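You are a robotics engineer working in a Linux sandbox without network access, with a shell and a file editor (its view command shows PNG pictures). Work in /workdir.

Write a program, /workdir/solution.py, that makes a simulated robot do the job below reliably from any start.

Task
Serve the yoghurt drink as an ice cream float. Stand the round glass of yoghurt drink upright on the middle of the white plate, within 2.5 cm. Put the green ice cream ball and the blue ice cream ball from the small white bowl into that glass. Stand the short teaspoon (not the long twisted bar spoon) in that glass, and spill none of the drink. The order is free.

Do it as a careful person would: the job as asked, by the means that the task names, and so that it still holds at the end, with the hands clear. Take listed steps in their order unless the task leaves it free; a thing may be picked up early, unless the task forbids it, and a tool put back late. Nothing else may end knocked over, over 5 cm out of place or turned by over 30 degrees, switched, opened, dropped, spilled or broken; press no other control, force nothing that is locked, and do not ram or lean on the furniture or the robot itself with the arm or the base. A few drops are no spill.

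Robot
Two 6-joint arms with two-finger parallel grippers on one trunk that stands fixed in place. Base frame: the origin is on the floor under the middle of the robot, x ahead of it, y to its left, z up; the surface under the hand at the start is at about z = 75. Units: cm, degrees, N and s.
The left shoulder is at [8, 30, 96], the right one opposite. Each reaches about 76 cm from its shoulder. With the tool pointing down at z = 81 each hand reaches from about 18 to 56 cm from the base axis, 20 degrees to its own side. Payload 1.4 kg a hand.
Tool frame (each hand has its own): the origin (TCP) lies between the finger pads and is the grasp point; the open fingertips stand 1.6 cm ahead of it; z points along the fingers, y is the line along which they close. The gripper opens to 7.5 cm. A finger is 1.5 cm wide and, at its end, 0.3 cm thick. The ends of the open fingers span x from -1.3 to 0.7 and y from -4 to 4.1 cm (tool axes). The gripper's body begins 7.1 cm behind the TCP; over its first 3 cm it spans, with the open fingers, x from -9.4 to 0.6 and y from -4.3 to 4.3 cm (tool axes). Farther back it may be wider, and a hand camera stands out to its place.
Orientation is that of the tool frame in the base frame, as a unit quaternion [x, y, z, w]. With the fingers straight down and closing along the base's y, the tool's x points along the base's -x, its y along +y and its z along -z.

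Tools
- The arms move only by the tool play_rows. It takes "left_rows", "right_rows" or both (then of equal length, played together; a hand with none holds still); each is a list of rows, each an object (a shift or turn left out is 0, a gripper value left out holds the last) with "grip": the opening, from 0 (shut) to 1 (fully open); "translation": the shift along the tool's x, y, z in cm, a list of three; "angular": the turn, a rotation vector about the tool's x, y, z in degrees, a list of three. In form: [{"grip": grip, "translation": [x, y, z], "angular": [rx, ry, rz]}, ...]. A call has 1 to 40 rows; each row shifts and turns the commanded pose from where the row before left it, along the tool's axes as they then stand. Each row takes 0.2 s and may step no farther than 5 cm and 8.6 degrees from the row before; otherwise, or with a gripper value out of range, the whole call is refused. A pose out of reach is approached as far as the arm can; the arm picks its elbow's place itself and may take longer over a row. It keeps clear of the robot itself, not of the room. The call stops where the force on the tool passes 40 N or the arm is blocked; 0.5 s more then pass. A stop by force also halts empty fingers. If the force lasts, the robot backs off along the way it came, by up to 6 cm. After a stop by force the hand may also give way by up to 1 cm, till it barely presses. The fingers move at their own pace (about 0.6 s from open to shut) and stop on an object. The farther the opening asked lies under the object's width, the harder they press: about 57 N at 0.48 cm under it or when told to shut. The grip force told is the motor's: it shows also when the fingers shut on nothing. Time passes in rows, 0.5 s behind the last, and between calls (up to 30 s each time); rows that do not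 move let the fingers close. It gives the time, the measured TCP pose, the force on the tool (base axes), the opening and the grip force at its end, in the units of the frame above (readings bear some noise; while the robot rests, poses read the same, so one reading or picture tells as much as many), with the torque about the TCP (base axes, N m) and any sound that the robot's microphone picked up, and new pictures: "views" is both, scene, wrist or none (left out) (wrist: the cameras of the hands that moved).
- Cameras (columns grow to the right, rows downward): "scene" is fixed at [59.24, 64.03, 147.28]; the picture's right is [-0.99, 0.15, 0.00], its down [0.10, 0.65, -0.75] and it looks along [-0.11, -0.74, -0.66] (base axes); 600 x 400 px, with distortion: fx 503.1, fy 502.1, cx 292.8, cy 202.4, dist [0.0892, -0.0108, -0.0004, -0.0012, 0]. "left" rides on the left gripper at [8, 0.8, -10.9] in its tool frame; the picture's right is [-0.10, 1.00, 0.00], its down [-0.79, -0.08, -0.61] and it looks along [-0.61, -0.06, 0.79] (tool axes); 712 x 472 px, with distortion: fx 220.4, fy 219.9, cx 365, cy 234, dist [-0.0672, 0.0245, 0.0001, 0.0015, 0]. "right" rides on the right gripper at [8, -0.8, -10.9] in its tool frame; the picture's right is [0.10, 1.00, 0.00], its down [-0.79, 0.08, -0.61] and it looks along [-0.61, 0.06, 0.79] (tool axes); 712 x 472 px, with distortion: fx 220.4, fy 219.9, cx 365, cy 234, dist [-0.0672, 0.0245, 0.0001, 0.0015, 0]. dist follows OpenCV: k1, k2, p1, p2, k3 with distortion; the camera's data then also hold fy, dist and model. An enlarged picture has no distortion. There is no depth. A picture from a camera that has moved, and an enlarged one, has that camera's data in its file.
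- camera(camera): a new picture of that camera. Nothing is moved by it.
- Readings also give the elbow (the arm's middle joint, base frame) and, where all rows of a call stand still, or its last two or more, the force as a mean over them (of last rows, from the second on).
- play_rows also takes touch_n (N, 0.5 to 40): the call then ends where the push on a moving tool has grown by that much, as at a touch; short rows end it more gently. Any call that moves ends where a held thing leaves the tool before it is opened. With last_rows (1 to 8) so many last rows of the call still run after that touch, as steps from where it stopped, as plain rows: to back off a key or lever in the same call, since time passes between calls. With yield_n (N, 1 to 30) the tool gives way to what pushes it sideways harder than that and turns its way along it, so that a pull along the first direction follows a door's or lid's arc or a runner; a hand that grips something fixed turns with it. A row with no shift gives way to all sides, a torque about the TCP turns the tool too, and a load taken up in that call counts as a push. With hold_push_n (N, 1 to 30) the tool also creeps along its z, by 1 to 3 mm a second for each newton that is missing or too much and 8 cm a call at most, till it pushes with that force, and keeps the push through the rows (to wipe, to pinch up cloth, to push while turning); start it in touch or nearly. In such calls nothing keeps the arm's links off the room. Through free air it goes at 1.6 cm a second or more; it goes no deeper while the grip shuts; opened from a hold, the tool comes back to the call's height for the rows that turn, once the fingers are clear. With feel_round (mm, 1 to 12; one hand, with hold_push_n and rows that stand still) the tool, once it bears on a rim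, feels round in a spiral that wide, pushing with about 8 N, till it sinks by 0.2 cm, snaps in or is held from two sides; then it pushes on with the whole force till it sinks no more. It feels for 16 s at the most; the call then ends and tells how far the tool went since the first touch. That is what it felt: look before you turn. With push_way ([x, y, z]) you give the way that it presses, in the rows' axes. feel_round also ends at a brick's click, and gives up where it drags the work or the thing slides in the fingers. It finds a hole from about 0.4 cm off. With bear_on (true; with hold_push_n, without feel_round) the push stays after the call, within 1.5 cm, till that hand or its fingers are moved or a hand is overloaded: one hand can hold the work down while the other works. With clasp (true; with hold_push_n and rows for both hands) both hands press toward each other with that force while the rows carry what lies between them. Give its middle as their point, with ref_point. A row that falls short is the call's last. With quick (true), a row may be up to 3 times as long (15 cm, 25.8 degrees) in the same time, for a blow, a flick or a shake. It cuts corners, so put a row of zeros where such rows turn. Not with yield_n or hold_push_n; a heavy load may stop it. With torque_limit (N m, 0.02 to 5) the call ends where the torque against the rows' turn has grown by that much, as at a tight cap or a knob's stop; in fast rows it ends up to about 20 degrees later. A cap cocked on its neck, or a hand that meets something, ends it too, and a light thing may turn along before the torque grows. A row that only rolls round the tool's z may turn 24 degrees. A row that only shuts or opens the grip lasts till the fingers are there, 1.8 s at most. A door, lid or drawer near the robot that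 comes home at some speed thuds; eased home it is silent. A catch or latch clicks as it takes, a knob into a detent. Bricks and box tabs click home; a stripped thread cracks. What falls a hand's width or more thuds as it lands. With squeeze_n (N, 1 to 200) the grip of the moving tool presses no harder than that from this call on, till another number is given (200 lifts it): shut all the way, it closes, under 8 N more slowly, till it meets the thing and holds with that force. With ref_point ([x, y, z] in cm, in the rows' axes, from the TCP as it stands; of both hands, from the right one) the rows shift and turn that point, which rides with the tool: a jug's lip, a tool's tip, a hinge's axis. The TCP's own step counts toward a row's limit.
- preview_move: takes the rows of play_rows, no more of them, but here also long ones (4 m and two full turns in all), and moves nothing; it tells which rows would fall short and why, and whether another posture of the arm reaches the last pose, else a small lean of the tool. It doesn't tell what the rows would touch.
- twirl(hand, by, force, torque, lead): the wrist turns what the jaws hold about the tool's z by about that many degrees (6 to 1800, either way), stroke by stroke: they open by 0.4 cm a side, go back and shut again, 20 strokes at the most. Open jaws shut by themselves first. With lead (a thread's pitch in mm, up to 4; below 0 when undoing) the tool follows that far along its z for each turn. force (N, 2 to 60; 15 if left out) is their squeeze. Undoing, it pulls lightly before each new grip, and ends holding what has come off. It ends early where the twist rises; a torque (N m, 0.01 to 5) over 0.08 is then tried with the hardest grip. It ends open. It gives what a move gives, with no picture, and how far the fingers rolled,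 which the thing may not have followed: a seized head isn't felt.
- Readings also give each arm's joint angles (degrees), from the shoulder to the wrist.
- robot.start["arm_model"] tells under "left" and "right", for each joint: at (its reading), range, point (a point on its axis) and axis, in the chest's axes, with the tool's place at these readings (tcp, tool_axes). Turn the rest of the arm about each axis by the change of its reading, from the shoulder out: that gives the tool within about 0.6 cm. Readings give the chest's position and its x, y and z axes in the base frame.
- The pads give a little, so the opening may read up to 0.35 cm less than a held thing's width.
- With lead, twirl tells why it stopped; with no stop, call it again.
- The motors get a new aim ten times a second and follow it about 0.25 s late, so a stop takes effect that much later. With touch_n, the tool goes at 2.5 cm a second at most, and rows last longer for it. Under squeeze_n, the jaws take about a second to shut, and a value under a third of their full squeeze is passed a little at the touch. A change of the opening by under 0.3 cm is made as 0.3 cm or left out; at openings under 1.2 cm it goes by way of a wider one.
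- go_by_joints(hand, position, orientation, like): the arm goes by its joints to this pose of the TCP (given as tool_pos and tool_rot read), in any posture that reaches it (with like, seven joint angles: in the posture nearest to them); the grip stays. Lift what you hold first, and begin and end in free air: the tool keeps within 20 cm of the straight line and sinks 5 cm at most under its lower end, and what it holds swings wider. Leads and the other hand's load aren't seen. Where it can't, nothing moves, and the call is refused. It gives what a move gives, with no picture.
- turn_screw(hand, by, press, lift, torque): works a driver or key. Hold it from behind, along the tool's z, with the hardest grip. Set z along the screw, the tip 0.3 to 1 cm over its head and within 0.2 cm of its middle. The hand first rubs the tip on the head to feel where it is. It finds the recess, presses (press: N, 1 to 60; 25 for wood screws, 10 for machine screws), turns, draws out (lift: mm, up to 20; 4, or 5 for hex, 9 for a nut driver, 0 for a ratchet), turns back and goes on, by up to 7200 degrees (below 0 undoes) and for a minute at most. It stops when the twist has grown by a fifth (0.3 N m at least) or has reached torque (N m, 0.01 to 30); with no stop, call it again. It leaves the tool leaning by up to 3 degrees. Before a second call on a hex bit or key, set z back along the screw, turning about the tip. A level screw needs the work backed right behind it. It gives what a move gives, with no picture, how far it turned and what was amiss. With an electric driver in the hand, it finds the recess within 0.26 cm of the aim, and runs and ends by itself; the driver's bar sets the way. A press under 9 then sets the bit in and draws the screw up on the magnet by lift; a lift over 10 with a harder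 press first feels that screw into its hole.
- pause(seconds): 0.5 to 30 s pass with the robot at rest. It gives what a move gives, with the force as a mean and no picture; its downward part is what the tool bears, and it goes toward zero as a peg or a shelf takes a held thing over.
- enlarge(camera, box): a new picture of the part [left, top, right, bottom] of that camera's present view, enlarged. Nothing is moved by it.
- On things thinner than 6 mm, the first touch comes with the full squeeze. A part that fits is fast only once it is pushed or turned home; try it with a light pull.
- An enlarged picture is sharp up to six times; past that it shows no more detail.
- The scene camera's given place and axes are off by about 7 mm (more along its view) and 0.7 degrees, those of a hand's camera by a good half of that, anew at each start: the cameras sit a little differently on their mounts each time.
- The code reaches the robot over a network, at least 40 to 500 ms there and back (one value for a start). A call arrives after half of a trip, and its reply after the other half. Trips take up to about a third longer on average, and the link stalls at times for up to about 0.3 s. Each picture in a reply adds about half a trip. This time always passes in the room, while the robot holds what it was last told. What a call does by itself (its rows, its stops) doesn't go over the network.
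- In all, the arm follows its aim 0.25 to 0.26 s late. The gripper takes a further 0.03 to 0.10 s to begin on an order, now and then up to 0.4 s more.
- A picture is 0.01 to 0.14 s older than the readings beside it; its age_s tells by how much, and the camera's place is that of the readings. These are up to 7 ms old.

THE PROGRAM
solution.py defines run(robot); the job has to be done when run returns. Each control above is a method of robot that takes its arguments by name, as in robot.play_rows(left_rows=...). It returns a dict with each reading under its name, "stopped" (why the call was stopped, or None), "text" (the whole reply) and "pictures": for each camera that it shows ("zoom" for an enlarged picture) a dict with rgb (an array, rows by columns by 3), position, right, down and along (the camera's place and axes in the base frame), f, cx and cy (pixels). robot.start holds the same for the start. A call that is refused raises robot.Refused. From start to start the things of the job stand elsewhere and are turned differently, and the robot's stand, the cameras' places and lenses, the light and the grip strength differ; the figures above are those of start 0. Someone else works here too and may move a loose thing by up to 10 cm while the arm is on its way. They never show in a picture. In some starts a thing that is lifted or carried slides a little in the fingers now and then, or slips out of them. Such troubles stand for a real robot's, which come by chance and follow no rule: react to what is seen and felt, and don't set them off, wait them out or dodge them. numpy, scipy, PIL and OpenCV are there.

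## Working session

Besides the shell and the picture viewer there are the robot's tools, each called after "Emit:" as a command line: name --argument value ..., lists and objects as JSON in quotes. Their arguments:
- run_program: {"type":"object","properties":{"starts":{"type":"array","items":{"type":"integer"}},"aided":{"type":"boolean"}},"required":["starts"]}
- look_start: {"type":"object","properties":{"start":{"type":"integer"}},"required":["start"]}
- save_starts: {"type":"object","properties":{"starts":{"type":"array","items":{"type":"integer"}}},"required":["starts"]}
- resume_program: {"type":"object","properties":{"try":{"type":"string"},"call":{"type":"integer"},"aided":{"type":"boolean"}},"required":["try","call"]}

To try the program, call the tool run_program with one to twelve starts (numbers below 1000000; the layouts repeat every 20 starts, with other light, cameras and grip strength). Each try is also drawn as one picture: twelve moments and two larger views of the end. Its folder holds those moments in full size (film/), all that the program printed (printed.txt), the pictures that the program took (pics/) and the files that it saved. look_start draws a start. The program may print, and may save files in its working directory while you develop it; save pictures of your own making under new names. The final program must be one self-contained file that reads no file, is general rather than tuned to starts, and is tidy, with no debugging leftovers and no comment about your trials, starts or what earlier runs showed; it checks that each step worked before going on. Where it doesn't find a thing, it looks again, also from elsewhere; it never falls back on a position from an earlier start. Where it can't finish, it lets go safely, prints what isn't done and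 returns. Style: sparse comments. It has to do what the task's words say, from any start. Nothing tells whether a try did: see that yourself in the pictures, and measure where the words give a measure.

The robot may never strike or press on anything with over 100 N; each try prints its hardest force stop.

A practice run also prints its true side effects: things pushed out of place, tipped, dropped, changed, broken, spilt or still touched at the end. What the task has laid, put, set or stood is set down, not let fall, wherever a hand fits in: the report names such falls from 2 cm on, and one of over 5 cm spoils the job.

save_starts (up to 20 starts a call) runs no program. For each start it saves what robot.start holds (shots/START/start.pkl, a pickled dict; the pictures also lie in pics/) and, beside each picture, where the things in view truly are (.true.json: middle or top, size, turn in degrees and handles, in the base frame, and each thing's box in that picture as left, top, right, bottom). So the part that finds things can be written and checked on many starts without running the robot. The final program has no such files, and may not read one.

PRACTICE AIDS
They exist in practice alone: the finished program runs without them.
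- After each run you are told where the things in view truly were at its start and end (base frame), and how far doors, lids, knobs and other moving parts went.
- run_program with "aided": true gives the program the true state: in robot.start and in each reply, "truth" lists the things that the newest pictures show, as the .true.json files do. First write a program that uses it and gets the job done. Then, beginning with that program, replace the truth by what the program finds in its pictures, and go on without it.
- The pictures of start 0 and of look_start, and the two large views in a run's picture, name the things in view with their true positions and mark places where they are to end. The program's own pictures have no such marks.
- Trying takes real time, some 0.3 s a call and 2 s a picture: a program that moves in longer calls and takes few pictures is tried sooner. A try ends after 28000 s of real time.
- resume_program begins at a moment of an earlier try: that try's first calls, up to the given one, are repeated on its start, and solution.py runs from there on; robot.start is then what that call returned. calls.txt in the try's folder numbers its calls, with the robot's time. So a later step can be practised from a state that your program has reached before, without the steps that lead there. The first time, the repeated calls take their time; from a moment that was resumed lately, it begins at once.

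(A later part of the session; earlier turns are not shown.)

```bash
cd /workdir && cat src/job.py
```

```text
SHAPES = {'plate': plate_outline, 'bowl': bowl_outline, 'glass': glass_outline}
LIKELY = {'plate': 0.48, 'bowl': 0.42, 'glass': 0.5}
SURE = {'plate': 0.64, 'bowl': 0.52, 'glass': 0.58}
CLEAR = {'plate': 0.62, 'bowl': 0.6, 'glass': 0.88, 'spoon': 0.6, 'green': np.inf, 'blue': np.inf}
GLASS_GRIP_H, TOP_REACH, SIDE_REACH = 7.25, 62, 80
SPOON_GRIP, SPOON_OPENING, TIP_CORNER = 3.9, 3.2, np.array([-0.6, 0, 1.6])
SPOON_DROOP, WRIST, TRIES = 4, np.array([-4.5, 0, -17]), 7
GLASS_SQUEEZE, SPOON_SQUEEZE = 35, 25


def turn_by(degrees):
    return rotvec(np.radians(degrees) * UP)


def apart(a, b):
    return np.linalg.norm(flat(a - b))


class HeldGlass:
    """The glass's foot and axis in the tool frame, and the hand's unread tilt."""

    def __init__(self, arm, look, foot):
        self.arm, self.origin = arm, foot
        self.note(look, foot)
        self.unread = look.tool.T @ arm.R

    def note(self, look, foot):
        self.foot, self.axis = look.tool.T @ (foot - look.tcp), look.tool.T @ UP

    def follow(self, look):
        tilt = np.cross(look.tool @ self.axis, UP)[:2]
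        foot, tilt, score = look.measure(glass_outline, look.tcp + look.tilted(tilt).tool @ self.foot, 0.8, tilt)
        log_fit(look, 'glass', foot, tilt, score)  #D
        if score > LIKELY['glass']:
            self.note(look.tilted(tilt), foot)
            log('held', self.foot, self.axis)  #D

    def upright(self, yaw):
        """For a heading of the hand: its orientation as read, and the way from it to the foot."""
        R = rotvec(np.cross(self.arm.R @ self.axis, UP)) @ self.arm.R
        R = turn_by(yaw - heading((R @ self.unread)[:, 2])) @ R
        return R @ self.unread, R @ self.foot


class SpoonGrasp(NamedTuple):
    """along counts from the spoon's middle toward its bowl; with sense 1 the bowl is on the camera's side."""
    arm: Arm
    along: float
    slant: float
    sense: int = 1
    bank: float = 0
    final: bool = False

    @property
    def opening(self):
        return SPOON_OPENING + 1.6 * (self.along > 3)

    def pose(self, centre, way):
        c, s = np.cos(np.radians(self.slant)), np.sin(np.radians(self.slant))
        x, z = c * self.sense * way + s * UP, s * self.sense * way - c * UP
        R = rotvec(np.radians(self.bank) * way) @ np.c_[x, np.cross(z, x), z]
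        return centre + self.along * way - R @ TIP_CORNER, R

    def sights(self):
        """The heights above the grasp from which the camera shows the whole spoon."""
        spoon = np.zeros(3), np.array([1.0, 0, 0])
        p, R = self.pose(*spoon)
        return [rise for rise in (3.5, 5, 6.5, 8) if self.arm.lens.sees((spoon_points(*spoon) - p - rise * UP) @ R, 45).all()]


class HeldSpoon:
    """The gripped point and the spoon's tip, in the tool frame."""

    def __init__(self, grasp):
        slant = np.radians(grasp.slant + SPOON_DROOP)
        self.grasp, self.arm, self.grip = grasp, grasp.arm, TIP_CORNER + [0.2, 0, -0.45]
        self.tip = self.grip + (SPOON_L / 2 - grasp.along) * np.array([grasp.sense * np.cos(slant), 0, np.sin(slant)])
        self.doubts = itertools.cycle((9, -18, 9))

    @property
    def axis(self):
        return unit(self.tip - self.grip)

    def ends(self):
        return np.array([self.tip - SPOON_L * self.axis, self.tip])

    def drooped(self, degrees):
        return self.grip + rotvec([0, -np.radians(degrees), 0]) @ (self.tip - self.grip)

    def fit(self, look, droop):
        """The score and the tip of the spoon's bowl, sought from a guess at how far it has drooped."""
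        tip = self.drooped(droop)
        for reach in (0.8, 0.4):
            way = look.tool @ unit(tip - self.grip)
            scoop, _, score = look.measure(scoop_outline(way, look.tool[:, 1]), look.tcp + look.tool @ tip - 2 * way, reach, height=reach, lean=0.01)
            scoop = look.tool.T @ (scoop - look.tcp)
            tip = scoop + 2 * unit(scoop - self.grip)
        return score - 0.02 * np.linalg.norm(tip - self.tip), tip

    def look(self):
        """Measures the spoon in a new picture, unless it is held edge on. Gives the picture with the spoon left out."""
        look = self.arm.look()
        if self.arm.width > 0.45:
            score, tip = max((self.fit(look, droop) for droop in (-9, 0, 9, 18)), key=lambda fit: fit[0])
            log('scoop', round(score, 2), tip, 'was', self.tip)  #D
            if score > 0.6:
                self.tip = tip
        tip, way = look.tcp + look.tool @ self.tip, look.tool @ self.axis
        rim = scoop_outline(1.15 * way, 1.25 * look.tool[:, 1])(None)[:, :3]
        return look.hiding(tip - 2.1 * way + rim).hiding(tip - np.outer([4, 4, 12, 12], way) + np.outer([.5, -.5, .6, -.6], look.tool[:, 1]))


class Job:
    def __init__(self, robot):
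        self.robot, self.room = robot, Room()
        self.arms = [Arm(robot, 'right'), Arm(robot, 'left')]
        self.scene_error = np.zeros(3)
        self.last_seen, self.bumps, self.tried = {}, [], {name: [] for name in (*BALLS, 'spoon')}
        self.brought, self.done, self.changed = set(), set(), False
        self.sides = itertools.cycle([(37, 35), (27, -35), (7, 50), (45, -10)])

    def take(self, arm):
        for other in self.arms:
            if other is not arm:
                other.park()
        return arm

    def travel(self, arm, p, R, load=None, grip=None, step=3.0):
        q = arm.solve(p, R)
        if q is None:
            raise Trouble('a place is out of reach')
        body, options = hand_points(arm.width), {} if grip is None else {'grip': grip, 'squeeze_n': 200}
        self.take(arm).swing(q, body if load is None else np.vstack([body, load]), step, **options)

    @contextlib.contextmanager
    def minding(self, place):
        """Notes the place if the arm meets something about there."""
        try:
            yield
        except Halted:
            self.bumps.append(place)
            raise

    def bring(self, arm):
        """Only from here on may the hand's load end up in its place."""
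        self.brought.add(arm.held)
        self.changed = True

    def deliver(self, arm, action, put_back=None):
        """Tries action for as long as the hand has its load; failing that, puts the load back."""
        name = arm.held
        for attempt in [action] * 3 + [put_back or (lambda: self.put_back(arm))] * 2:
            try:
                return attempt()
            except Trouble as trouble:
                print(f'{TITLES[name]} is not there yet: {trouble}')
                log('trouble', trouble)  #D
                if not (arm.held and arm.holds(name)):
                    arm.held, self.last_seen[name] = None, flat(arm.p) + TABLE * UP
                    return None
        with contextlib.suppress(Trouble):
            arm.lower(arm.p, TABLE, step=0.8)
        arm.release(1.5)

    def put_back(self, arm):
        p, R = arm.took
        arm.rise(22 if arm.held == 'spoon' else 13)
        self.travel(arm, p + 9 * UP, R)
        arm.reach(p + 1.5 * UP, step=0.8)
        arm.lower(p, p[2] - 0.5)
        arm.relax()
        arm.release(1.2)

    # Finding things

    def scene(self):
        return View(self.robot.camera(camera='scene')['pictures']['scene'])

    def overviews(self):
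        """The counter from the fixed camera and from the hands, with the arms turned several ways."""
        for arm in self.arms:
            arm.park()
        yield self.scene()
        eye = View(self.robot.start['pictures']['scene']).p
        for arm in sorted(self.arms, key=lambda a: apart(a.base, eye)):
            for turn in (0, 35, 65):
                self.take(arm).fold(turn)
                yield self.scene()
                yield arm.look()

    def guesses(self, name):
        """Places that may hold a thing, each with whether it clearly does. The doubtful ones come last."""
        doubtful = []
        for view in self.overviews():
            by_hand = isinstance(view, Look)
            plan = Plan(view, cell=0.3 if by_hand and name in SHAPES else 0.2)
            within = np.minimum(*(plan.distance(arm.base) for arm in self.arms)) < (SIDE_REACH if name == 'glass' else TOP_REACH)
            if name == 'spoon':
                peaks = [(score, centre[:2]) for score, centre, _ in plan.spoons(where=within)][:2]
            else:
                peaks = plan.peaks(within * (1.5 * plan.ball(name, TABLE + BALL_R + 0.4) if name in BALLS else getattr(plan, name)()), 2, 6.0)
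            for value, xy in peaks:
                log('guess', name, by_hand, round(value, 2), xy, rel(name, xy))  #D
                value, place = (0.8 * value, np.r_[xy, TABLE]) if by_hand else (value, np.r_[xy, TABLE] - self.scene_error)
                if value > CLEAR[name]:
                    yield place, True
                elif value > 0.4:
                    doubtful.append((value, place))
        places = [place for _, place in sorted(doubtful, key=lambda guess: -guess[0])]
        yield from [(place, False) for i, place in enumerate(places) if all(apart(place, better) > 6 for better in places[:i])][:5]

    def vantage(self, target, distance, height, steepest, aside, arms):
        """An arm and a pose from which its camera shows target, if need be from beyond the platform's edge."""
        arms = [arm for arm in self.arms if arm.held] or arms or self.arms
        arms = sorted(arms, key=lambda a: np.linalg.norm(target - a.base) + (12 if a.parked else 0))
        for past, pitch, arm in itertools.product((min(PLATFORM[1, 0] + 6, target[0] + 1), -np.inf), range(steepest, 60, 10), arms):
            for turn in (aside, 0, 25, -25, 50, -50, 75, -75):
                R = tool_frame(heading(target - arm.base) + turn, pitch)
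                p = target - distance * R[:, 2]
                p[2] = max(p[2], TABLE + max(height, 22 if arm.held == 'spoon' else 18.5 if 'spoon' in self.brought else 0))
                sight = p + R @ arm.mount['p'] - target
                if (target[0] + sight[0] * (PLATFORM[1, 2] - target[2]) / sight[2] > past
                        and self.room.clearance(p + hand_points(OPEN) @ R.T, ('clutter',)) > 2.5 and arm.solve(p, R) is not None):
                    return arm, p, R
        return None

    def looks(self, places, name=None, distance=17, steepest=12, aside=0, arms=None):
        """Each of the places, then of the guesses at name, with an arm and its picture.

        The hand stays higher over a doubtful place, and over one where it has met something.
        """
        for place, clear in itertools.chain(((place, True) for place in places), self.guesses(name) if name else ()):
            extra = 12 * ((not clear) + sum(apart(place, bump) < 6 for bump in self.bumps))
            found = self.vantage(place, distance + extra, 14 + extra, steepest, aside, arms)
            if found:
                arm, p, R = found
                with self.minding(place):
                    self.travel(arm, p, R, grip=None if arm.held else OPEN)
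                yield place, arm, arm.look()

    def measure(self, look, name, reaches, near=None, **options):
        """Updates where a round thing is. Gives the look with its tilt mended, or None."""
        fits = []
        for reach in reaches:
            foot, tilt, score = look.measure(SHAPES[name], self.room.at[name] if near is None else near, reach, **options)
            log_fit(look, name, foot, tilt, score)  #D
            if score > LIKELY[name] and -2.5 < foot[2] - TABLE < 3.5:
                fits.append((score, foot, tilt))
                if score > SURE[name]:
                    break
        if not fits:
            return None
        _, self.room.at[name], tilt = max(fits, key=lambda fit: fit[0])
        return look.tilted(tilt)

    def find(self, name, steepest=12, aside=0):
        """Brings a hand's camera over a round thing and measures it."""
        known = [self.room.at[name]] if name in self.room.at else []
        for place, arm, look in self.looks(known, name, 15 if name == 'bowl' else 17, steepest, aside):
            look = self.measure(look, name, (2.0, 5.0), near=flat(place) + (TABLE + 0.5) * UP)
            if look:
                return arm, look
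        self.room.at.pop(name, None)
        raise Missing(f'{TITLES[name]} was not found')

    def where(self, name):
        if name not in self.room.at:
            self.find(name)
        return self.room.at[name]

    def survey(self):
        for arm in self.arms:
            arm.park()
        for plan, name in itertools.product((Plan(View(self.robot.start['pictures']['scene'])), Plan(self.scene())), SHAPES):
            value, xy = plan.peaks(getattr(plan, name)(), 1)[0]
            log('survey', name, round(value, 2), xy, rel(name, xy))  #D
            if value > CLEAR[name]:
                self.room.at[name] = np.r_[xy, TABLE]
        seen = self.room.at.get('plate')
        self.find('plate')
        if seen is not None and apart(seen, self.room.at['plate']) < 5:
            self.scene_error = flat(seen - self.room.at['plate'])
            for name in set(self.room.at) - {'plate'}:
                self.room.at[name] = self.room.at[name] - self.scene_error

    # The glass

    def glass_grasp(self, foot):
        """The arm and the steepest side grasp that reach the glass with some way to spare."""
        for spare, pitch in [(1.6, pitch) for pitch in range(45, 66, 3)] + [(0.7, pitch) for pitch in range(63, 73, 3)] + [(-0.5, 72)]:
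            for arm in sorted(self.arms, key=lambda a: np.linalg.norm(foot - a.base)):
                for turn in (0, 15, -15, 30, -30, 45, -45):
                    R = tool_frame(heading(foot - arm.base) + turn, pitch)
                    p, ahead = foot + (GLASS_GRIP_H + 0.65 / np.sin(np.radians(pitch))) * UP, unit(flat(R[:, 2]))
                    way = np.array([p - back * R[:, 2] + hand_points(OPEN) @ R.T for back in (0, 4, 8)])
                    if self.room.clearance(way, ('glass', 'plate')).min() > 1.5 and all(
                            arm.solve(p + d, R) is not None for d in (spare * ahead, (spare - 1) * ahead + 6 * UP, 2 * UP - 12 * R[:, 2])):
                        return arm, R, p - foot
        raise Trouble('the glass is out of reach')

    def grasp_glass(self):
        foot = self.where('glass')
        arm, R, grip = self.glass_grasp(foot)
        self.travel(arm, foot + grip - 12 * R[:, 2] + 2 * UP, R, grip=OPEN)
        for back, reach, leeway in ((6.5, 2.0, 5.0), (3.0, 1.0, 2.0), (0.0, 0.7, 1.5), (0.0, 0.5, 1.5)):
            if not self.measure(arm.look(), 'glass', (reach, 5.0)):
                arm.rise(15)
                self.find('glass')
                raise Trouble('the glass was not where it had been seen')
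            if apart(self.room.at['glass'], foot) > leeway:
                raise Trouble('the glass has moved')
            foot = self.room.at['glass']
            if np.linalg.norm(foot + grip - back * R[:, 2] - arm.p) > 0.3:
                arm.reach(foot + grip - back * R[:, 2], step=1.5 if back else 0.6, within=0.5 if back else 0.2)
< truncated lines 317-556 >
... reach, fine):
                log_spoon(look, centre, heading(way), score)  #D
                if score > least:
                    self.last_seen['spoon'] = flat(centre) + TABLE * UP
                    return self.last_seen['spoon'], way
        return None

    def find_spoon(self):
        """One that has been seen before may have fallen onto the plate, behind the glass."""
        known = [self.last_seen['spoon']] if 'spoon' in self.last_seen else []
        round_glass = (self.looks([self.where('glass')], aside=aside) for aside in (50, -50) if known)
        for place, arm, look in itertools.chain(self.looks(known), *round_glass, self.looks([], 'spoon')):
            spoon = self.spot_spoon(look, place, 13, 0.48)
            if spoon:
                if known and apart(known[0], spoon[0]) > 3:
                    self.tried['spoon'].clear()
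                beyond = spoon[0] + 14 * unit(flat(spoon[0] - arm.base))
                self.room.map_clutter([look] + [found[2] for found in self.looks([beyond], None, 20, 22, arms=[arm])], *spoon)
                log_clutter(self.room)  #D
                return spoon
        raise Missing('the teaspoon was not found')

    def spoon_grasps(self):
        """Grasps by the handle's end to stand the spoon, then others all along it to lay it down better."""
        arms = sorted(self.arms, key=lambda a: a.parked)
        grasps = [SpoonGrasp(arm, -SPOON_GRIP, slant, final=True) for slant in (25, 20, 15, 10) for arm in arms]
        holds = [(along, bank) for places in ((-1, -SPOON_GRIP), (1.5, -5.5, 4.8)) for bank in (0, 11, -11, 18, -18) for along in places]
        grasps += [SpoonGrasp(arm, along, slant, sense, bank) for along, bank in holds
                   for slant in (0, -12, 12, -24, 24) for arm in arms for sense in (1, -1)]
        return [grasp for grasp in grasps if grasp.sights()]

    def spoon_pose(self, grasp, spoon):
        """The hand's pose for a grasp, with the fingertips on whatever lies under them."""
        p, R = grasp.pose(*spoon)
        ground = max(self.room.ground(p + R @ (TIP_CORNER + [0, side * grasp.opening / 2, 0])) for side in (1, -1))
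        return p + (ground - TABLE) * UP, R

    def hand_fits(self, grasp, spoon, spare, rise=11):
        (p, R), hand = self.spoon_pose(grasp, spoon), hand_points(grasp.opening)
        pts, out = p + hand @ R.T, unit(flat(p - grasp.arm.base))
        upper = pts[hand[:, 2] < -2]
        return (self.room.clearance(upper, ('plate',)) > 1.2 + spare and self.room.clearance(np.vstack([upper, pts + 1.5 * UP])) > 0.6 + spare / 2
                and all(apart(p + R @ WRIST, bump) > 5 for bump in self.bumps)
                and all(grasp.arm.solve(p + d, R) is not None for d in (spare * out - UP, spare * out + rise * UP, -spare * out)))

    def spoon_entry(self, grasp):
        """The hand's orientation with the held spoon standing in the glass."""
        arm, foot, choices = grasp.arm, self.where('glass'), []
        for lean in (13, 18, 22):
            for turn in (0, 15, -15, 30, -30, 45, -45, 60, -60):
                pitch = 90 - grasp.slant - SPOON_DROOP - lean
                R = tool_frame(heading(foot - arm.base) + turn, pitch)
                p, back = foot + 11 * UP, -unit(flat(R[:, 2]))
                gap = self.room.clearance(p + hand_points(SPOON_OPENING) @ R.T, ('glass', 'clutter'))
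                if gap > 1.8 and all(arm.solve(p + d, R) is not None for d in (-UP, 13 * UP, 13 * UP + 8 * back)):
                    choices.append((min(gap, 4) - abs(turn) / 60 - abs(pitch - 48) / 10, R))
        return max(choices, key=lambda choice: choice[0])[1] if choices else None

    def spoon_places(self, spoon):
        """Free places round the spoon, the nearest and roomiest first."""
        choices = []
        for turn, x, y in itertools.product(range(-160, 161, 20), *[range(-12, 13, 4)] * 2):
            place = spoon[0] + [x, y, 0], turn_by(turn) @ spoon[1]
            pts = spoon_points(*place) + 0.5 * UP
            if (turn or x or y) and self.room.clearance(pts) > 3:
                choices.append((abs(turn) / 15 + np.hypot(x, y) - 1.5 * min(self.room.clearance(pts, self.room.at), 8), place))
        return [place for _, place in sorted(choices, key=lambda choice: choice[0])]

    def way_is_free(self, grasp, spoon, place, spare):
        """The spoon is drawn halfway to its place before it turns."""
        start, end = (centre + grasp.along * way for centre, way in (spoon, place))
        turn = (heading(place[1]) - heading(spoon[1]) + 180) % 360 - 180
        least = min(1.5, self.room.clearance(spoon_points(*spoon) + 4 * UP) - 0.2)
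        for share, turned in ((0.25, 0), (0.5, 0), (2 / 3, 1 / 3), (5 / 6, 2 / 3)):
            way = turn_by(turned * turn) @ spoon[1]
            pose = start + share * (end - start) - grasp.along * way + 4 * UP, way
            if self.room.clearance(spoon_points(*pose)) < (1.5 if turned * turn else least) or not self.hand_fits(grasp, pose, spare, 1):
                return False
        return True

    def spoon_plan(self, grasps, spoon, spare):
        """The first grasp that serves and, unless it is final, where it lays the spoon: ready for one that is, or at least free."""
        stands = functools.cache(lambda grasp: self.spoon_entry(grasp) is not None)
        fits = functools.cache(lambda grasp: self.hand_fits(grasp, spoon, spare))
        finals = [grasp for grasp in self.spoon_grasps() if grasp.final and grasp.slant >= 20]
        places = self.spoon_places(spoon)

        @functools.cache
        def ready(k):
            centre, way = places[k]
            return any(all(self.hand_fits(g, (centre, turn_by(error) @ way), 1.5) for error in (-9, 9)) and stands(g) for g in finals)
        on_counter = max(self.room.ground(p) for p in spoon_points(*spoon)[1:11]) == TABLE
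        for anywhere, grasp in itertools.product((False, True), grasps):
            if grasp.final and on_counter and fits(grasp) and stands(grasp):
                return grasp, None
            for k, place in enumerate(places if fits(grasp) and not grasp.final else []):
                if (anywhere or ready(k)) and self.hand_fits(grasp, place, spare + 0.5, 5) and self.way_is_free(grasp, spoon, place, spare):
                    return grasp, place
        return None

    def track_spoon(self, arm, spoon, reach, turn):
        seen = self.spot_spoon(arm.look(), spoon[0], reach, 0.38, heading(spoon[1]) + np.linspace(-turn, turn, 17))
        if not seen:
            raise Trouble('the teaspoon is not where it was')
        self.room.shift_clutter(seen[0] - spoon[0])
        return seen

    def opening_at(self, grasp, p, R):
        """Wide where there is room, so that the fingers hide little of the spoon."""
        return OPEN if self.room.clearance(p + hand_points(OPEN) @ R.T) > 2.5 else grasp.opening

    def hover_over_spoon(self, spoon):
        """Brings a hand over the spoon. Gives the grasp, where to lay the spoon if need be, and the spoon as seen from there."""
        def setbacks(grasp):
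            return 2.5 * (not grasp.final) + sum(1 + (g == grasp) for g in self.tried['spoon'] if (g.arm, g.sense) == (grasp.arm, grasp.sense))
        for _ in range(4):
            grasps = sorted(self.spoon_grasps(), key=setbacks)
            plan = self.spoon_plan(grasps, spoon, 0.6) or self.spoon_plan(grasps, spoon, 0.25)
            if not plan:
                break
            grasp = plan[0]
            self.tried['spoon'].append(grasp)
            p, R = self.spoon_pose(grasp, spoon)
            with self.minding(p + R @ WRIST):
                self.travel(grasp.arm, p + 10 * UP, R, grip=self.opening_at(grasp, p + 10 * UP, R))
            spoon = self.track_spoon(grasp.arm, spoon, 5.5, 20)
            log('spoon plan', grasp.arm.side, grasp[1:])  #D
            plan = self.spoon_plan([grasp], spoon, 0.1)
            if plan:
                return (*plan, spoon)
        raise Trouble('the teaspoon is out of reach')

    def pick_spoon(self, grasp, spoon):
        arm, (p, R) = grasp.arm, self.spoon_pose(grasp, spoon)
        with self.minding(p + R @ WRIST):
            p = p + grasp.sights()[0] * UP
            arm.shift(p - arm.p, R, step=1.0, grip=self.opening_at(grasp, p, R))
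            spoon = self.track_spoon(arm, spoon, 1.8, 8)
            p, R = self.spoon_pose(grasp, spoon)
            arm.grip(grasp.opening, wait=2)
            arm.shift(p + 1.5 * UP - arm.p, R, step=1.0)
        arm.lower(p, TABLE - 1.0, gently=p[2] > grasp.pose(*spoon)[0][2])
        log('spoon touch', arm.p - p)  #D
        if arm.p[2] > p[2] + 3.0:
            raise Trouble('the fingers did not get down to the teaspoon')
        arm.seize('spoon', SPOON_SQUEEZE)
        return HeldSpoon(grasp)

    def lift_spoon(self, held, height):
        """Draws it out from under the robot's platform first."""
        arm = held.arm
        under = PLATFORM[1, 0] + 2.5 - (arm.p + held.ends() @ arm.R.T)[:, 0].min()
        if under > 0 and arm.p[2] < PLATFORM[1, 2]:
            arm.took = arm.took[0] + [under, 0, 0], arm.took[1]
            arm.shift([under, 0, 2.0], step=0.8)
        arm.rise(height)

    def lay_spoon(self, held, place):
        arm, (p, R) = held.arm, held.grasp.pose(*place)
        self.lift_spoon(held, arm.took[0][2] - TABLE + 4.5)
        arm.shift(flat(p - arm.p) / 2)
        arm.shift(p + 4 * UP - arm.p, R, turn=5.0)
        arm.shift(-2 * UP, step=1.0)
        arm.lower(p, p[2] - 2.0)
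        arm.relax()
        arm.release(held.grasp.opening - arm.width)
        self.last_seen['spoon'] = place[0]
        arm.rise()

    def stand_spoon(self, held):
        arm, entry = held.arm, self.spoon_entry(held.grasp)
        self.lift_spoon(held, 14 if arm.R[2, 2] < -0.85 else 24)
        if entry is None:
            raise Trouble('the glass is out of reach')
        back = -unit(flat(entry[:, 2]))
        self.bring(arm)
        self.travel(arm, self.room.at['glass'] + 11.5 * UP + 8 * back - entry @ held.tip, entry, load=held.ends(), step=2.0)
        for behind, reach, leeway in ((4.0, 2.0, 4.0), (0.2, 1.0, 1.5)):
            look = self.face_glass(arm, held.look(), reach, leeway)
            log_truth('spoon')  #D
            goal = self.room.at['glass'] + behind * back - look.tool @ held.tip
            arm.reach(goal + 11.0 * UP, step=1.0, within=0.3)
        if arm.lower(goal, goal[2] + 7.2, step=0.7):
            held.tip = held.drooped(next(held.doubts))
            raise Trouble('it met the rim')
        look = self.face_glass(arm, held.look(), 0.7, 1.5)
        log_truth('spoon')  #D
        goal = self.room.at['glass'] + 0.9 * back - look.tool @ held.tip
        if apart(goal, arm.p) > 2.8:
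            raise Trouble('it is not in the mouth of the glass')
        arm.shift(goal + 2.6 * UP - arm.p, step=0.5)
        arm.lower(goal, goal[2] + 0.4, step=0.45, gently=True)
        log('spoon in', arm.p - goal)  #D
        if arm.p[2] > goal[2] + 3.0:
            raise Trouble('it did not reach the bottom')
        arm.look()  #D
        log_truth('spoon')  #D
        arm.release(2.3)
        arm.shift(2.5 * back + 3.5 * UP, step=0.7)
        arm.shift(2 * back + (TABLE + 19 - arm.p[2]) * UP)

    def add_spoon(self):
        for _ in range(2):
            grasp, place, spoon = self.hover_over_spoon(self.find_spoon())
            log('place', place)  #D
            held = self.pick_spoon(grasp, spoon)
            self.tried['spoon'].clear()
            if place is None:
                return self.deliver(held.arm, lambda: self.stand_spoon(held))
            self.deliver(held.arm, lambda: self.lay_spoon(held, place))

    # The whole job

    def inspect(self):
        """Looks at the glass, from up to three sides, and notes what is where it belongs."""
        offsets = []
        self.done.discard('glass')
        for steepest, aside in ((17, 0), next(self.sides), next(self.sides)):
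            arm, look = self.find('glass', steepest, aside)
            foot = self.room.at['glass']
            log('afloat', [round(look.afloat(colour, foot), 2) for colour in BALLS], sorted(self.brought))  #D
            self.done |= {colour for colour in BALLS if colour in self.brought and look.afloat(colour, foot) > 0.3}
            if 'spoon' in self.brought - self.done:
                near = arm.close_up(look, foot + np.vstack([circle(2, 4.5, 12), circle(14, 5, 12)])[:, :3])
                keep(near, name='near', foot=foot, tilt=(0, 0), score=1, px=near.project(foot + glass_points()))  #D
                log('handle', round(near.handle(foot), 2))  #D
                if near.handle(foot) > 0.08:
                    self.done.add('spoon')
            if self.measure(look.hiding(foot + glass_points()), 'plate', (1.5, 4.0), near=foot - PLATE_FLOOR * UP, height=0.4, lean=1.0):
                offsets.append(apart(foot, self.room.at['plate']))
                log('off the middle', foot - self.room.at['plate'])  #D
            if offsets and np.mean(offsets) < (1.5 if len(offsets) == 1 else 1.9):
                self.done.add('glass')
            if self.done >= self.brought:
                break
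        if not offsets:
            self.room.at.pop('plate', None)

    def attempt(self, step, *args):
        """Gives the number of tries that it counts for."""
        cost = 1
        try:
            step(*args)
        except Trouble as trouble:
            print(f'trying again: {trouble}')
            log('trouble', trouble)  #D
            if isinstance(trouble, Missing):
                cost, self.changed = 3, bool(self.brought)
        for arm in self.arms:
            try:
                arm.rise()
            except Trouble as trouble:
                print(trouble)
        return cost

    def serve(self):
        """Gives the things that did not get to their places."""
        steps = {'glass': (self.place_glass,), 'green': (self.add_ball, 'green'), 'blue': (self.add_ball, 'blue'), 'spoon': (self.add_spoon,)}
        tries = dict.fromkeys(steps, 0)
        self.attempt(self.survey)
        while True:
            left = [name for name in steps if name not in self.done and tries[name] < TRIES and (name == 'glass' or 'glass' in self.room.at)]
            if not left:
                return [name for name in steps if name not in self.done]
            name = min(set(left) & set(BALLS), key=lambda colour: (tries[colour], BALLS.index(colour))) if left[0] in BALLS else left[0]
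            tries[name] += self.attempt(*steps[name])
            if self.changed:
                self.attempt(self.inspect)
                self.changed = False


def run(robot):
    robot = Spy(robot)  #D
    job = Job(robot)
    left = job.serve()
    for arm in job.arms:
        job.attempt(arm.park)
    for name in left:
        print(f'not done: {TITLES[name]} is not seen', 'on the middle of the plate' if name == 'glass' else 'in the glass')
    robot.done()  #D
```

```bash
cd /workdir && sed -n 315,558p src/job.py
```

```text
            if np.linalg.norm(foot + grip - back * R[:, 2] - arm.p) > 0.3:
                arm.reach(foot + grip - back * R[:, 2], step=1.5 if back else 0.6, within=0.5 if back else 0.2)
        arm.seize('glass', GLASS_SQUEEZE)
        self.bring(arm)
        look = self.measure(arm.look(), 'glass', (0.5, 1.5))
        if not look:
            self.release_glass(arm)
            raise Trouble('the glass does not show in the hand')
        return HeldGlass(arm, look, self.room.at.pop('glass'))

    def release_glass(self, arm):
        arm.release(OPEN)
        arm.shift(2.5 * UP - 1.0 * unit(flat(arm.R[:, 2])), step=0.6)
        arm.shift(5 * UP - 3.0 * unit(flat(arm.R[:, 2])))

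    def glass_route(self, glass, spot):
        """The heading and the height with which the held glass gets to spot most freely."""
        arm, choices = glass.arm, []
        now = heading(arm.R[:, 2])
        level, hang = glass.upright(now)
        body = np.vstack([hand_points(arm.width) @ level.T, hang + glass_points()])
        for turn in heading(spot - arm.base) - now + np.array([0, -10, 10, -20, 20, -30, 30, -45, 45, -60, 60]):
            end = spot - turn_by(turn) @ hang
            if all(arm.solve(end + rise * UP, turn_by(turn) @ level) is not None for rise in (0, 3)):
                gap = self.room.clearance(end + body @ turn_by(turn).T, ('plate',))
                choices.append((min(gap, 3.5) - 0.02 * len(choices), turn, end))
        if not choices:
            raise Trouble('its place is out of reach')
        gap, turn, end = max(choices, key=lambda choice: choice[0])
        lowest = max(spot[2], glass.origin[2] + PLATE_FLOOR * (apart(arm.p, end) > 12)) - hang[2] + 2.6
        for height in lowest + np.arange(0, 10, 0.8):
            way = [flat(arm.p + s * (end - arm.p)) + height * UP + body @ turn_by(s * turn).T for s in np.linspace(0, 1, 25)]
            if self.room.clearance(np.array(way), ('plate',)).min() > min(1.5, gap):
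                break
        return now + turn, height

    def step_glass(self, glass, by, yaw, step):
        """Moves the laden hand by what the readings call for, since its sag changes on the way."""
        arm = glass.arm
        arm.shift(by, glass.upright(yaw)[0] @ arm.R.T @ arm.aim_R, step=step, turn=2.0)

    def carry_glass(self, glass, to_plate):
        arm = glass.arm
        for _ in range(16):
            look = arm.look()
            glass.follow(look)
            spot = self.room.at['plate'] + PLATE_FLOOR * UP if to_plate else glass.origin
            foot = arm.p + arm.R @ glass.unread.T @ glass.foot
            if to_plate and apart(foot, spot) < 3.5:
                tilt = arm.R @ logrot(glass.unread.T)
                look = look.hiding(arm.p + arm.R @ glass.foot + glass_points() @ rotvec(np.cross(UP, arm.R @ glass.axis)).T)
                look = self.measure(look, 'plate', (1.5, 5.0), tilt=tilt[:2], lean=3.0)
                if not look:
                    self.place_from_scene('plate')
                    continue
                if np.linalg.norm(logrot(look.tool @ glass.unread @ arm.R.T)) > np.radians(4):
                    glass.unread = look.tool.T @ arm.R
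                spot = self.room.at['plate'] + PLATE_FLOOR * UP
            yaw, height = self.glass_route(glass, spot)
            goal = spot - glass.upright(yaw)[1]
            if apart(goal, arm.p) < 1.3 and abs(yaw - heading(arm.R[:, 2])) < 12:
                return self.set_glass_down(glass, spot)
            now, here = heading(arm.R[:, 2]), arm.p - 0.5 * unit(flat(arm.R[:, 2]))
            for _ in range(7):
                if arm.p[2] < height - 0.5:
                    self.step_glass(glass, (flat(here) + height * UP - arm.p).clip(-1, [1, 1, 2.5]), now, 0.5)
            share = 1 / np.ceil(apart(goal, arm.p) / 10)
            self.step_glass(glass, share * flat(goal - arm.p) + (height - arm.p[2]) * UP, now + share * (yaw - now), 1.2)
        raise Trouble('it did not come to its place')

    def place_from_scene(self, name):
        plan = Plan(self.scene())
        value, xy = plan.peaks(getattr(plan, name)(), 1)[0]
        spot = np.r_[xy, self.room.at[name][2]] - self.scene_error
        if value < CLEAR[name] or apart(spot, self.room.at[name]) < 2:
            raise Trouble(f'{TITLES[name]} does not show')
        self.room.at[name] = spot

    def set_glass_down(self, glass, spot):
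        """Aims short by the arm's sideways sag, which springs back as the glass is set down."""
        arm, yaw = glass.arm, heading(glass.arm.R[:, 2])
        goal = spot - glass.upright(yaw)[1] + 0.8 * flat(arm.p - arm.aim).clip(-1, 1)
        self.step_glass(glass, flat(goal - arm.p), yaw, 0.5)
        touched = arm.lower(goal, goal[2] - 1.5)
        log('set down', touched, arm.p - goal)  #D
        if not touched or arm.p[2] > goal[2] + 1.5:
            raise Trouble('it did not come to stand')
        self.room.at['glass'] = spot
        self.release_glass(arm)

    def place_glass(self):
        self.where('plate')
        glass = self.grasp_glass()
        self.deliver(glass.arm, lambda: self.carry_glass(glass, True), lambda: self.carry_glass(glass, False))
        if 'glass' not in self.room.at:
            self.room.at['glass'] = self.last_seen.get('glass', glass.origin)
            glass.arm.release(OPEN)

    def face_glass(self, arm, look, reach, leeway):
        """Measures the glass from a hand that brings something."""
        foot = self.room.at['glass']
        look = self.measure(look, 'glass', (reach, 5.0))
        if not look:
            arm.rise(24 if arm.held == 'spoon' else 15)
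            self.find('glass')
        if not look or apart(self.room.at['glass'], foot) > leeway:
            raise Trouble('the glass has moved')
        return look

    # The balls

    def spot_ball(self, look, colour, near, reach, height=0.1, least=0.4):
        """Measures a ball near a place, if it shows; height tells how well its level is known."""
        plan = Plan.around(look, near, reach + 5, 0.1 if reach < 8 else 0.15)
        score = plan.ball(colour, near[2]) * (plan.distance(near) < reach)
        if 'glass' in self.room.at:
            score *= plan.distance(look.on_plane(look.project(self.room.at['glass'] + DRINK_H * UP), near[2])) > DRINK_R
        value, xy = plan.peaks(score, 1)[0]
        centre, _, score = look.measure(ball_outline(colour), np.r_[xy, near[2]], 0.2 + height, height=height, lean=0.01)
        log_fit(look, colour, centre, (0, 0), score, value)  #D
        if value > 0.15 and score > least:
            self.room.at[colour] = centre
            return True
        return False

    def spot_balls_in_bowl(self, look, least=0.4):
        for colour in BALLS:
            if colour not in self.done:
                self.spot_ball(look, colour, self.room.at['bowl'] + (BOWL_FLOOR + BALL_R) * UP, 4.0, least=least)

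    def find_ball(self, colour):
        """Tells whether it lies in the bowl."""
        def elsewhere(places, name=None):
            for place, _, look in self.looks(places, name):
                if self.spot_ball(look, colour, flat(place) + (TABLE + BALL_R + 0.8) * UP, 16, height=0.8):
                    self.last_seen[colour] = flat(self.room.at[colour]) + TABLE * UP
                    return apart(self.room.at[colour], self.room.at.get('bowl', 0)) > BOWL_R
            return False
        for name in BALLS:
            self.room.at.pop(name, None)
        if colour in self.last_seen and elsewhere([self.last_seen.pop(colour)]):
            return False
        self.room.at.pop(colour, None)
        for steepest, aside in ((12, 0), (2, 40), (22, -40)):
            self.spot_balls_in_bowl(self.find('bowl', steepest, aside)[1])
            if colour in self.room.at:
                return True
        if elsewhere([self.room.at[name] for name in ('glass', 'bowl') if name in self.room.at], colour):
            return False
        raise Missing(f'{TITLES[colour]} was not found')

    def ball_grasp(self, colour):
        """The arm and the orientation whose fingers get round the ball most freely, unlike those that failed."""
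        ball = self.room.at[colour]
        frames = np.array([(turn, pitch, roll) for pitch in range(0, 46, 5) for turn in (range(-180, 180, 15) if pitch else [0])
                           for roll in range(-180, 180, 10) if np.sin(np.radians(pitch)) * abs(np.sin(np.radians(roll))) < 0.25])
        turn, pitch, roll = frames.T
        awkward = np.abs((turn - roll + 180) % 360 - 180) / 600 + pitch * (1 - np.cos(np.radians(turn))) / 150 + (pitch - 15).clip(0) / 50
        wide, caged = (hand_points(width) - BALL_IN_HAND for width in (BALL_OPENING, BALL_CAGE))
        choices = []
        for arm in self.arms:
            Rs = np.array([tool_frame(heading(ball - arm.base) + frame[0], *frame[1:]) for frame in frames])
            above, there = ball + 0.6 * UP + wide @ Rs.transpose(0, 2, 1), ball + caged @ Rs.transpose(0, 2, 1)
            near = np.minimum(*(self.room.clearance(pts, (colour, 'clutter')) for pts in (above, there + 0.15 * UP)))
            far = self.room.clearance(there[:, caged[:, 2] < -5], set(self.room.at) - {'glass'} | {'clutter'})
            value = 1.5 * np.minimum(near, 0.5) + 0.5 * np.minimum(far - 2.5, 0) - 2 * np.abs(Rs[:, 2, 1]) - awkward - 0.3 * arm.parked
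            for R in self.tried[colour]:
                value -= 0.7 * (np.einsum('nij,ij->n', Rs, R) > 1 + 2 * np.cos(np.radians(25)))
            choices += [(value[k], arm, Rs[k]) for k in np.flatnonzero((near > -1.0) & (far > 0.5))]
        for value, arm, R in sorted(choices, key=lambda choice: -choice[0]):
            if all(arm.solve(ball - R @ BALL_IN_HAND + rise * UP + 0.7 * R[:, 2], R) is not None for rise in (0, 11)):
                log('ball grasp', arm.side, round(value, 2), 'z', R[:, 2], 'x', R[:, 0], 'tilt', round(R[2, 1], 2))  #D
                return arm, R
        raise Trouble(f'{TITLES[colour]} is out of reach')

    def track_ball(self, arm, colour, in_bowl, reach, leeway, least):
        """The hand's place for gripping the ball. One that shows less clearly than least is placed by the bowl."""
        ball, bowl, look = self.room.at[colour], self.room.at.get('bowl'), arm.look()
        if in_bowl:
            look = self.measure(look, 'bowl', (reach, 5.0), height=0.4 * reach)
            if look:
                for name in set(BALLS) & set(self.room.at):
                    self.room.at[name] = self.room.at[name] + self.room.at['bowl'] - bowl
                self.spot_balls_in_bowl(look, least)
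        elif not self.spot_ball(look, colour, ball, leeway, height=0.6):
            look = None
        if not look or apart(self.room.at[colour], ball) > leeway:
            raise Trouble(f'{TITLES[colour]} is not where it was')
        return self.room.at[colour] - look.tool @ BALL_IN_HAND

    def pick_ball(self, colour):
        in_bowl = self.find_ball(colour)
        arm, R = self.ball_grasp(colour)
        self.travel(arm, self.room.at[colour] - R @ BALL_IN_HAND + 10 * UP, R, grip=BALL_OPENING)
        self.tried[colour].append(R)
        arm.shift(self.track_ball(arm, colour, in_bowl, 1.5, 4.0, 0.4) + 3.2 * UP - arm.p, step=1.2)
        goal = self.track_ball(arm, colour, in_bowl, 0.8, 1.5, 0.58)
        arm.shift(goal + 1.6 * UP - arm.p, step=0.5)
        arm.lower(goal, goal[2] + 0.85, step=0.3)
        log('at ball', arm.p - goal)  #D
        if arm.p[2] > goal[2] + 1.3 or apart(arm.p, goal) > 0.8:
            raise Trouble(f'the fingers did not get round {TITLES[colour]}')
        arm.grip(BALL_CAGE, wait=1)
        if arm.lower(arm.p, goal[2] + (0.2 if in_bowl else -1.0), step=0.25):
            arm.shift(0.6 * (arm.p[2] - arm.aim[2]) * UP)
        log('at ball', arm.p - goal)  #D
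        arm.pinch(colour)
        del self.room.at[colour]
        return arm

    def drop_ball(self, arm):
        arm.rise()
        top = self.where('glass') + 9.2 * UP
        for pitch in (17, 24, 31, 38, 45):
            R = tool_frame(heading(top - arm.base), pitch)
            spot = unit(flat(R[:, 2])) * (pitch - 15) * 0.035 - R @ BALL_IN_HAND
            if all(arm.solve(top + spot + R[:, 2] * 2 + rise * UP, R) is not None for rise in (0, 7)):
                break
        self.bring(arm)
        self.travel(arm, top + spot + (8 if 'spoon' in self.brought else 5) * UP, R, step=1.5)
        for rise, reach, leeway in ((1.8, 2.0, 4.0), (-1.7, 0.7, 1.5)):
            self.face_glass(arm, arm.look(), reach, leeway)
            log_truth(arm.held)  #D
            arm.reach(self.room.at['glass'] + spot + (9.2 + rise) * UP, step=0.7, within=0.3)
        self.face_glass(arm, arm.look(), 0.5, 1.5)
        log_truth(arm.held)  #D
        miss = arm.p - self.room.at['glass'] - spot
        if apart(miss, 0) > 1.3 or miss[2] > 9.2:
            raise Trouble('it did not get into the mouth of the glass')
        arm.release(0.8)
        arm.shift(7 * UP, step=0.8)

    def add_ball(self, colour):
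        arm = self.pick_ball(colour)
        self.deliver(arm, lambda: self.drop_ball(arm))

    # The spoon

    def spot_spoon(self, look, near, reach, least, headings=range(0, 360, 6)):
        plan = Plan.around(look, near, reach + 11, 0.125)
        for fine in (True, False):
            for score, centre, way in plan.spoons(self.room.ground(near), headings, plan.distance(near) < reach, fine):
                log_spoon(look, centre, heading(way), score)  #D
                if score > least:
```

```bash
cd /workdir && cat tools/lg.sh; ls runs | tail -12; W=200 tools/lg.sh 052_start151 0 45 all | cut -c1-230
```

```text
#!/bin/bash
# lg.sh run from to [all]
f=runs/$1/moves.txt
awk -v a=$2 -v b=$3 -v all=$4 '{n=-1; if ($1==".") n=$2; else {n=$1; gsub(/\[/,"",n)}; n=n+0; if (n>=a && n<=b && (all=="all" || $1!=".")) print}' $f | sed -e 's/; the commanded pose is now the measured one.*//' -e 's/  */ /g' | cut -c1-${W:-190}
051_start148
051_start150
052_start148
052_start149
052_start150
052_start151
052_start152
052_start153
052_start154
052_start155
052_start156
052_start157
 . 1 r n=10 p=[ 23.93 -51.07 102.49] lag=[ 0.16 0.1 -0.12] [0.3 0.2 0.3] F=[0.4, 0.3, -0.5] w=7.49 0.1 
 . 2 l n=10 p=[ 23.76 51.06 102.79] lag=[-0.03 -0.11 0.18] [ 0.3 -0.1 -0.3] F=[-1.2, -2.1, -0.6] w=7.49 0.1 
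[3 6s] survey plate 1.11 [34. -9.6] d=[-0. 0.4]
[3 6s] survey bowl 0.87 [ 34. -28.4] d=[-0. 0.6]
[3 6s] survey glass 1.22 [ 69.6 -11. ] d=[-0.6 -0.1]
[3 6s] survey plate 1.13 [34. -9.6] d=[-0. 0.4]
[3 6s] survey bowl 0.9 [ 34. -28.4] d=[-0. 0.6]
[3 6s] survey glass 1.21 [ 69.6 -11. ] d=[-0.6 -0.1]
 . 4 r n=17 p=[ 28.6 -13.7 102.67] lag=[0.26 0.02 0.06] [ 0.2 -0.1 -0.5] F=[0.4, 0.7, -0.4] w=7.49 0.1 
 . 5 r n=5 p=[ 31.35 -11.65 92.01] lag=[0.21 0.03 0.38] [ 0.4 -0.6 -0.1] F=[3.4, 2.4, 2.0] w=7.49 0.1 
[6 13s] fit plate [33.65 -8.72 75.31] tilt [-3.9 3.8] score 0.76 d=[-0.35 1.28 0.31] tcp [ 31.34 -11.66 91.91]
 . 7 r n=11 p=[ 60.54 -12.66 93.45] lag=[-0.2 0.13 0.3 ] [-0.2 -0.2 0.3] F=[4.8, 2.1, 2.1] w=7.49 0.0 
[8 17s] fit glass [ 69.81 -10.45 76.59] tilt [-3. 6.] score 0.7 d=[-0.39 0.45 1.59] tcp [ 60.64 -12.72 93.5 ]
 . 9 r n=5 p=[ 65.45 -11.83 89.4 ] lag=[0.05 0.2 0.64] [ 0.2 -0.8 -0.2] F=[-10.0, -2.7, -0.8] w=7.49 0.0 
[10 19s] fit glass [ 69.77 -10.41 76.89] tilt [-2.8 5.4] score 0.67 d=[-0.43 0.49 1.89] tcp [ 65.4 -11.86 89.36]
 . 11 r n=3 p=[ 67.74 -11.16 87.1 ] lag=[0.15 0.12 0.72] [ 0.3 -1.2 -0.2] F=[-14.5, -3.9, -0.3] w=7.49 0.0 
[12 21s] fit glass [ 69.9 -10.37 76.93] tilt [-3. 5.] score 0.69 d=[-0.3 0.53 1.93] tcp [ 67.73 -11.18 87.03]
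 . 13 r n=6 p=[ 69.83 -10.31 85.21] lag=[0.08 0.18 0.88] [ 0.5 -1.1 0.2] F=[-14.3, -3.7, -0.4] w=7.49 0.0 
[14 24s] fit glass [ 70.33 -10.12 76.94] tilt [-3.1 5.2] score 0.69 d=[0.13 0.78 1.94] tcp [ 69.8 -10.35 85.17]
 . 15 r n=1 p=[ 70.73 -10.03 85.8 ] lag=[0.48 0.27 1.62] [ 1.1 -2.3 0.1] F=[-17.2, -5.0, 0.1] w=7.49 0.1 
 . 16 r n=6 p=[ 70.34 -10.11 84.58] lag=[0.09 0.19 0.4 ] [ 0.5 -0.3 0.2] F=[10.8, 4.2, 2.3] w=7.41 31.5 
 . 17 r n=3 p=[ 70.26 -10.11 84.76] lag=[0.01 0.19 0.58] [ 0.3 -0.3 0.3] F=[-12.6, -5.1, -0.4] w=7.49 0.1 
[17 28s] trouble the glass was missed
 . 18 r n=4 p=[ 68.82 -10.56 84.94] lag=[-1.43 -0.26 -2.48] [-0.9 4.1 0.4] F=[4.9, 1.4, -1.3] w=7.49 0.1 stopped in row 4 (right hand): the force on the tool passed its limit at 40 N (the readings are
 . 20 r n=6 p=[ 61.22 -12.84 95.16] lag=[0.17 0.15 1.12] [ 0.4 -1.3 0.2] F=[10.7, 3.4, 1.0] w=7.49 0.1 ['stops so far: 1, the hardest at 40 N']
[21 34s] fit glass [ 70.66 -11.42 76.97] tilt [ 1.6 -0.5] score 0.1 d=[ 0.46 -0.42 1.97] tcp [ 61.17 -12.9 94.98]
[21 34s] fit glass [63.11 -3.28 76.78] tilt [ 0.4 -0.4] score 0.26 d=[-7.09 7.72 1.78] tcp [ 61.17 -12.9 94.98]
 . 22 r n=5 p=[ 62.33 -12.6 94.37] lag=[0.62 0.18 3.02] [ 1.5 -4.4 0.1] F=[-13.4, -4.9, -3.9] w=7.49 0.0 ['stops so far: 1, the hardest at 40 N']
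 . 23 r n=4 p=[ 62.46 -12.64 95.78] lag=[ 0.13 -0.04 1.41] [ 0.6 -2. -0.1] F=[14.1, 4.3, 3.0] w=7.49 0.1 ['stops so far: 1, the hardest at 40 N']
[23 39s] trouble the right hand met something
 . 24 r n=4 p=[ 61.45 -12.92 95.75] lag=[0.4 0.07 1.71] [ 0.6 -2.4 0.1] F=[10.0, 3.2, 0.5] w=7.49 0.0 ['stops so far: 1, the hardest at 40 N']
[25 41s] fit glass [ 69.02 -10.62 76.5 ] tilt [-2.9 3.3] score 0.68 d=[-1.18 0.38 1.5 ] tcp [ 61.36 -12.94 95.58]
 . 26 r n=6 p=[ 63.89 -12.22 89.3 ] lag=[0.29 0.02 2.64] [ 0.8 -2.9 0.1] F=[-6.3, -1.9, 0.4] w=7.49 0.0 ['stops so far: 1, the hardest at 40 N']
 . 27 r n=3 p=[ 64.22 -12.17 90.51] lag=[0.33 0.05 1.21] [ 0.5 -1.6 -0.1] F=[6.9, 2.7, -0.8] w=7.49 0.1 ['stops so far: 1, the hardest at 40 N']
[27 45s] trouble the right hand met something
 . 28 r n=3 p=[ 60.58 -13.25 95.71] lag=[ 0.09 -0.01 1.06] [ 0.6 -2. 0. ] F=[-7.5, -1.5, -2.2] w=7.49 0.0 ['stops so far: 1, the hardest at 40 N']
[29 46s] fit glass [ 69.65 -10.6 76.87] tilt [-3.5 5.6] score 0.72 d=[-0.55 0.4 1.87] tcp [ 60.56 -13.21 95.76]
 . 30 r n=6 p=[ 65.19 -11.94 91.14] lag=[0.25 0.07 2.85] [ 1. -2.9 0.1] F=[-4.6, -1.3, 1.0] w=7.49 0.0 ['stops so far: 1, the hardest at 40 N']
 . 31 r n=3 p=[ 65.45 -11.81 92.42] lag=[0.26 0.13 1.28] [ 0.4 -1.9 -0.1] F=[8.7, 2.6, -1.1] w=7.49 0.1 ['stops so far: 1, the hardest at 40 N']
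[31 50s] trouble the right hand met something
 . 32 r n=2 p=[ 60.84 -13.24 95.94] lag=[0.12 0.08 1.43] [ 0.6 -2. 0.1] F=[9.1, 2.8, -0.9] w=7.49 0.0 ['stops so far: 1, the hardest at 40 N']
[33 51s] fit glass [ 69.61 -10.57 77.07] tilt [-3.1 5.5] score 0.71 d=[-0.59 0.43 2.07] tcp [ 60.81 -13.25 95.86]
 . 34 r n=6 p=[ 64.87 -12.08 90.45] lag=[0.21 0.04 2.64] [ 0.8 -2.9 0.2] F=[-7.3, -2.3, 0.3] w=7.49 0.0 ['stops so far: 1, the hardest at 40 N']
 . 35 r n=3 p=[ 65.18 -11.94 91.68] lag=[0.31 0.14 1.23] [ 0.4 -1.9 0.1] F=[6.8, 2.6, -0.1] w=7.49 0.1 ['stops so far: 1, the hardest at 40 N']
[35 55s] trouble the right hand met something
 . 36 r n=3 p=[ 61.18 -13.15 96.35] lag=[0.5 0.14 1.64] [ 0.7 -2.8 0.3] F=[9.0, 3.4, 0.2] w=7.49 0.0 ['stops so far: 1, the hardest at 40 N']
[37 56s] fit glass [ 69.71 -10.61 77.34] tilt [-3.1 4.6] score 0.68 d=[-0.49 0.39 2.34] tcp [ 61.14 -13.19 96.3 ]
 . 38 r n=6 p=[ 64.65 -12.13 90.55] lag=[0.27 0.1 2.67] [ 0.7 -2.8 0.3] F=[-7.5, -2.2, -0.3] w=7.49 0.0 ['stops so far: 1, the hardest at 40 N']
 . 39 r n=3 p=[ 64.88 -12. 91.75] lag=[0.23 0.13 1.2 ] [ 0.3 -1.5 0.1] F=[5.0, 1.3, -1.4] w=7.49 0.1 ['stops so far: 1, the hardest at 40 N']
[39 60s] trouble the right hand met something
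 . 40 r n=3 p=[ 61.11 -13.2 96.53] lag=[0.33 0.13 1.55] [ 0.9 -2.6 0.2] F=[-1.6, -0.1, -1.3] w=7.49 0.1 ['stops so far: 1, the hardest at 40 N']
[41 61s] fit glass [ 69.75 -10.66 77.29] tilt [-3.3 4.4] score 0.69 d=[-0.45 0.34 2.29] tcp [ 61.05 -13.23 96.47]
 . 42 r n=6 p=[ 64.9 -12.1 90.65] lag=[0.31 0.16 2.73] [ 1. -2.9 0.1] F=[-12.1, -3.8, -0.6] w=7.49 0.0 ['stops so far: 1, the hardest at 40 N']
 . 43 r n=3 p=[ 65.18 -11.95 91.95] lag=[0.28 0.15 1.3 ] [ 0.3 -1.8 0.1] F=[4.6, 0.8, -0.6] w=7.49 0.1 ['stops so far: 1, the hardest at 40 N']
[43 65s] trouble the right hand met something
 . 44 r n=14 p=[ 31.3 -27.49 90.07] lag=[0.76 0.31 0.4 ] [ 0.9 -3.3 0.5] F=[5.7, 0.6, -0.5] w=7.49 0.1 ['stops so far: 1, the hardest at 40 N']
[45 68s] fit bowl [ 34.19 -28.39 75.85] tilt [1. 2.4] score 0.6 d=[0.19 0.61 0.85] tcp [ 31.2 -27.53 90.05]
[45 68s] fit green [ 33.39 -30.36 77.57] tilt [0. 0.] score 0.84 0.69 d=[0.39 0.64 0.87] tcp [ 31.2 -27.53 90.05]
[45 68s] fit blue [ 35.45 -26.46 77.57] tilt [0. 0.] score 0.88 0.8 d=[0.45 0.54 0.87] tcp [ 31.2 -27.53 90.05]
[45 68s] ball grasp right 0.22 z [ 0. 0. -1.] x [-0.35 -0.94 0. ] tilt 0.0
```

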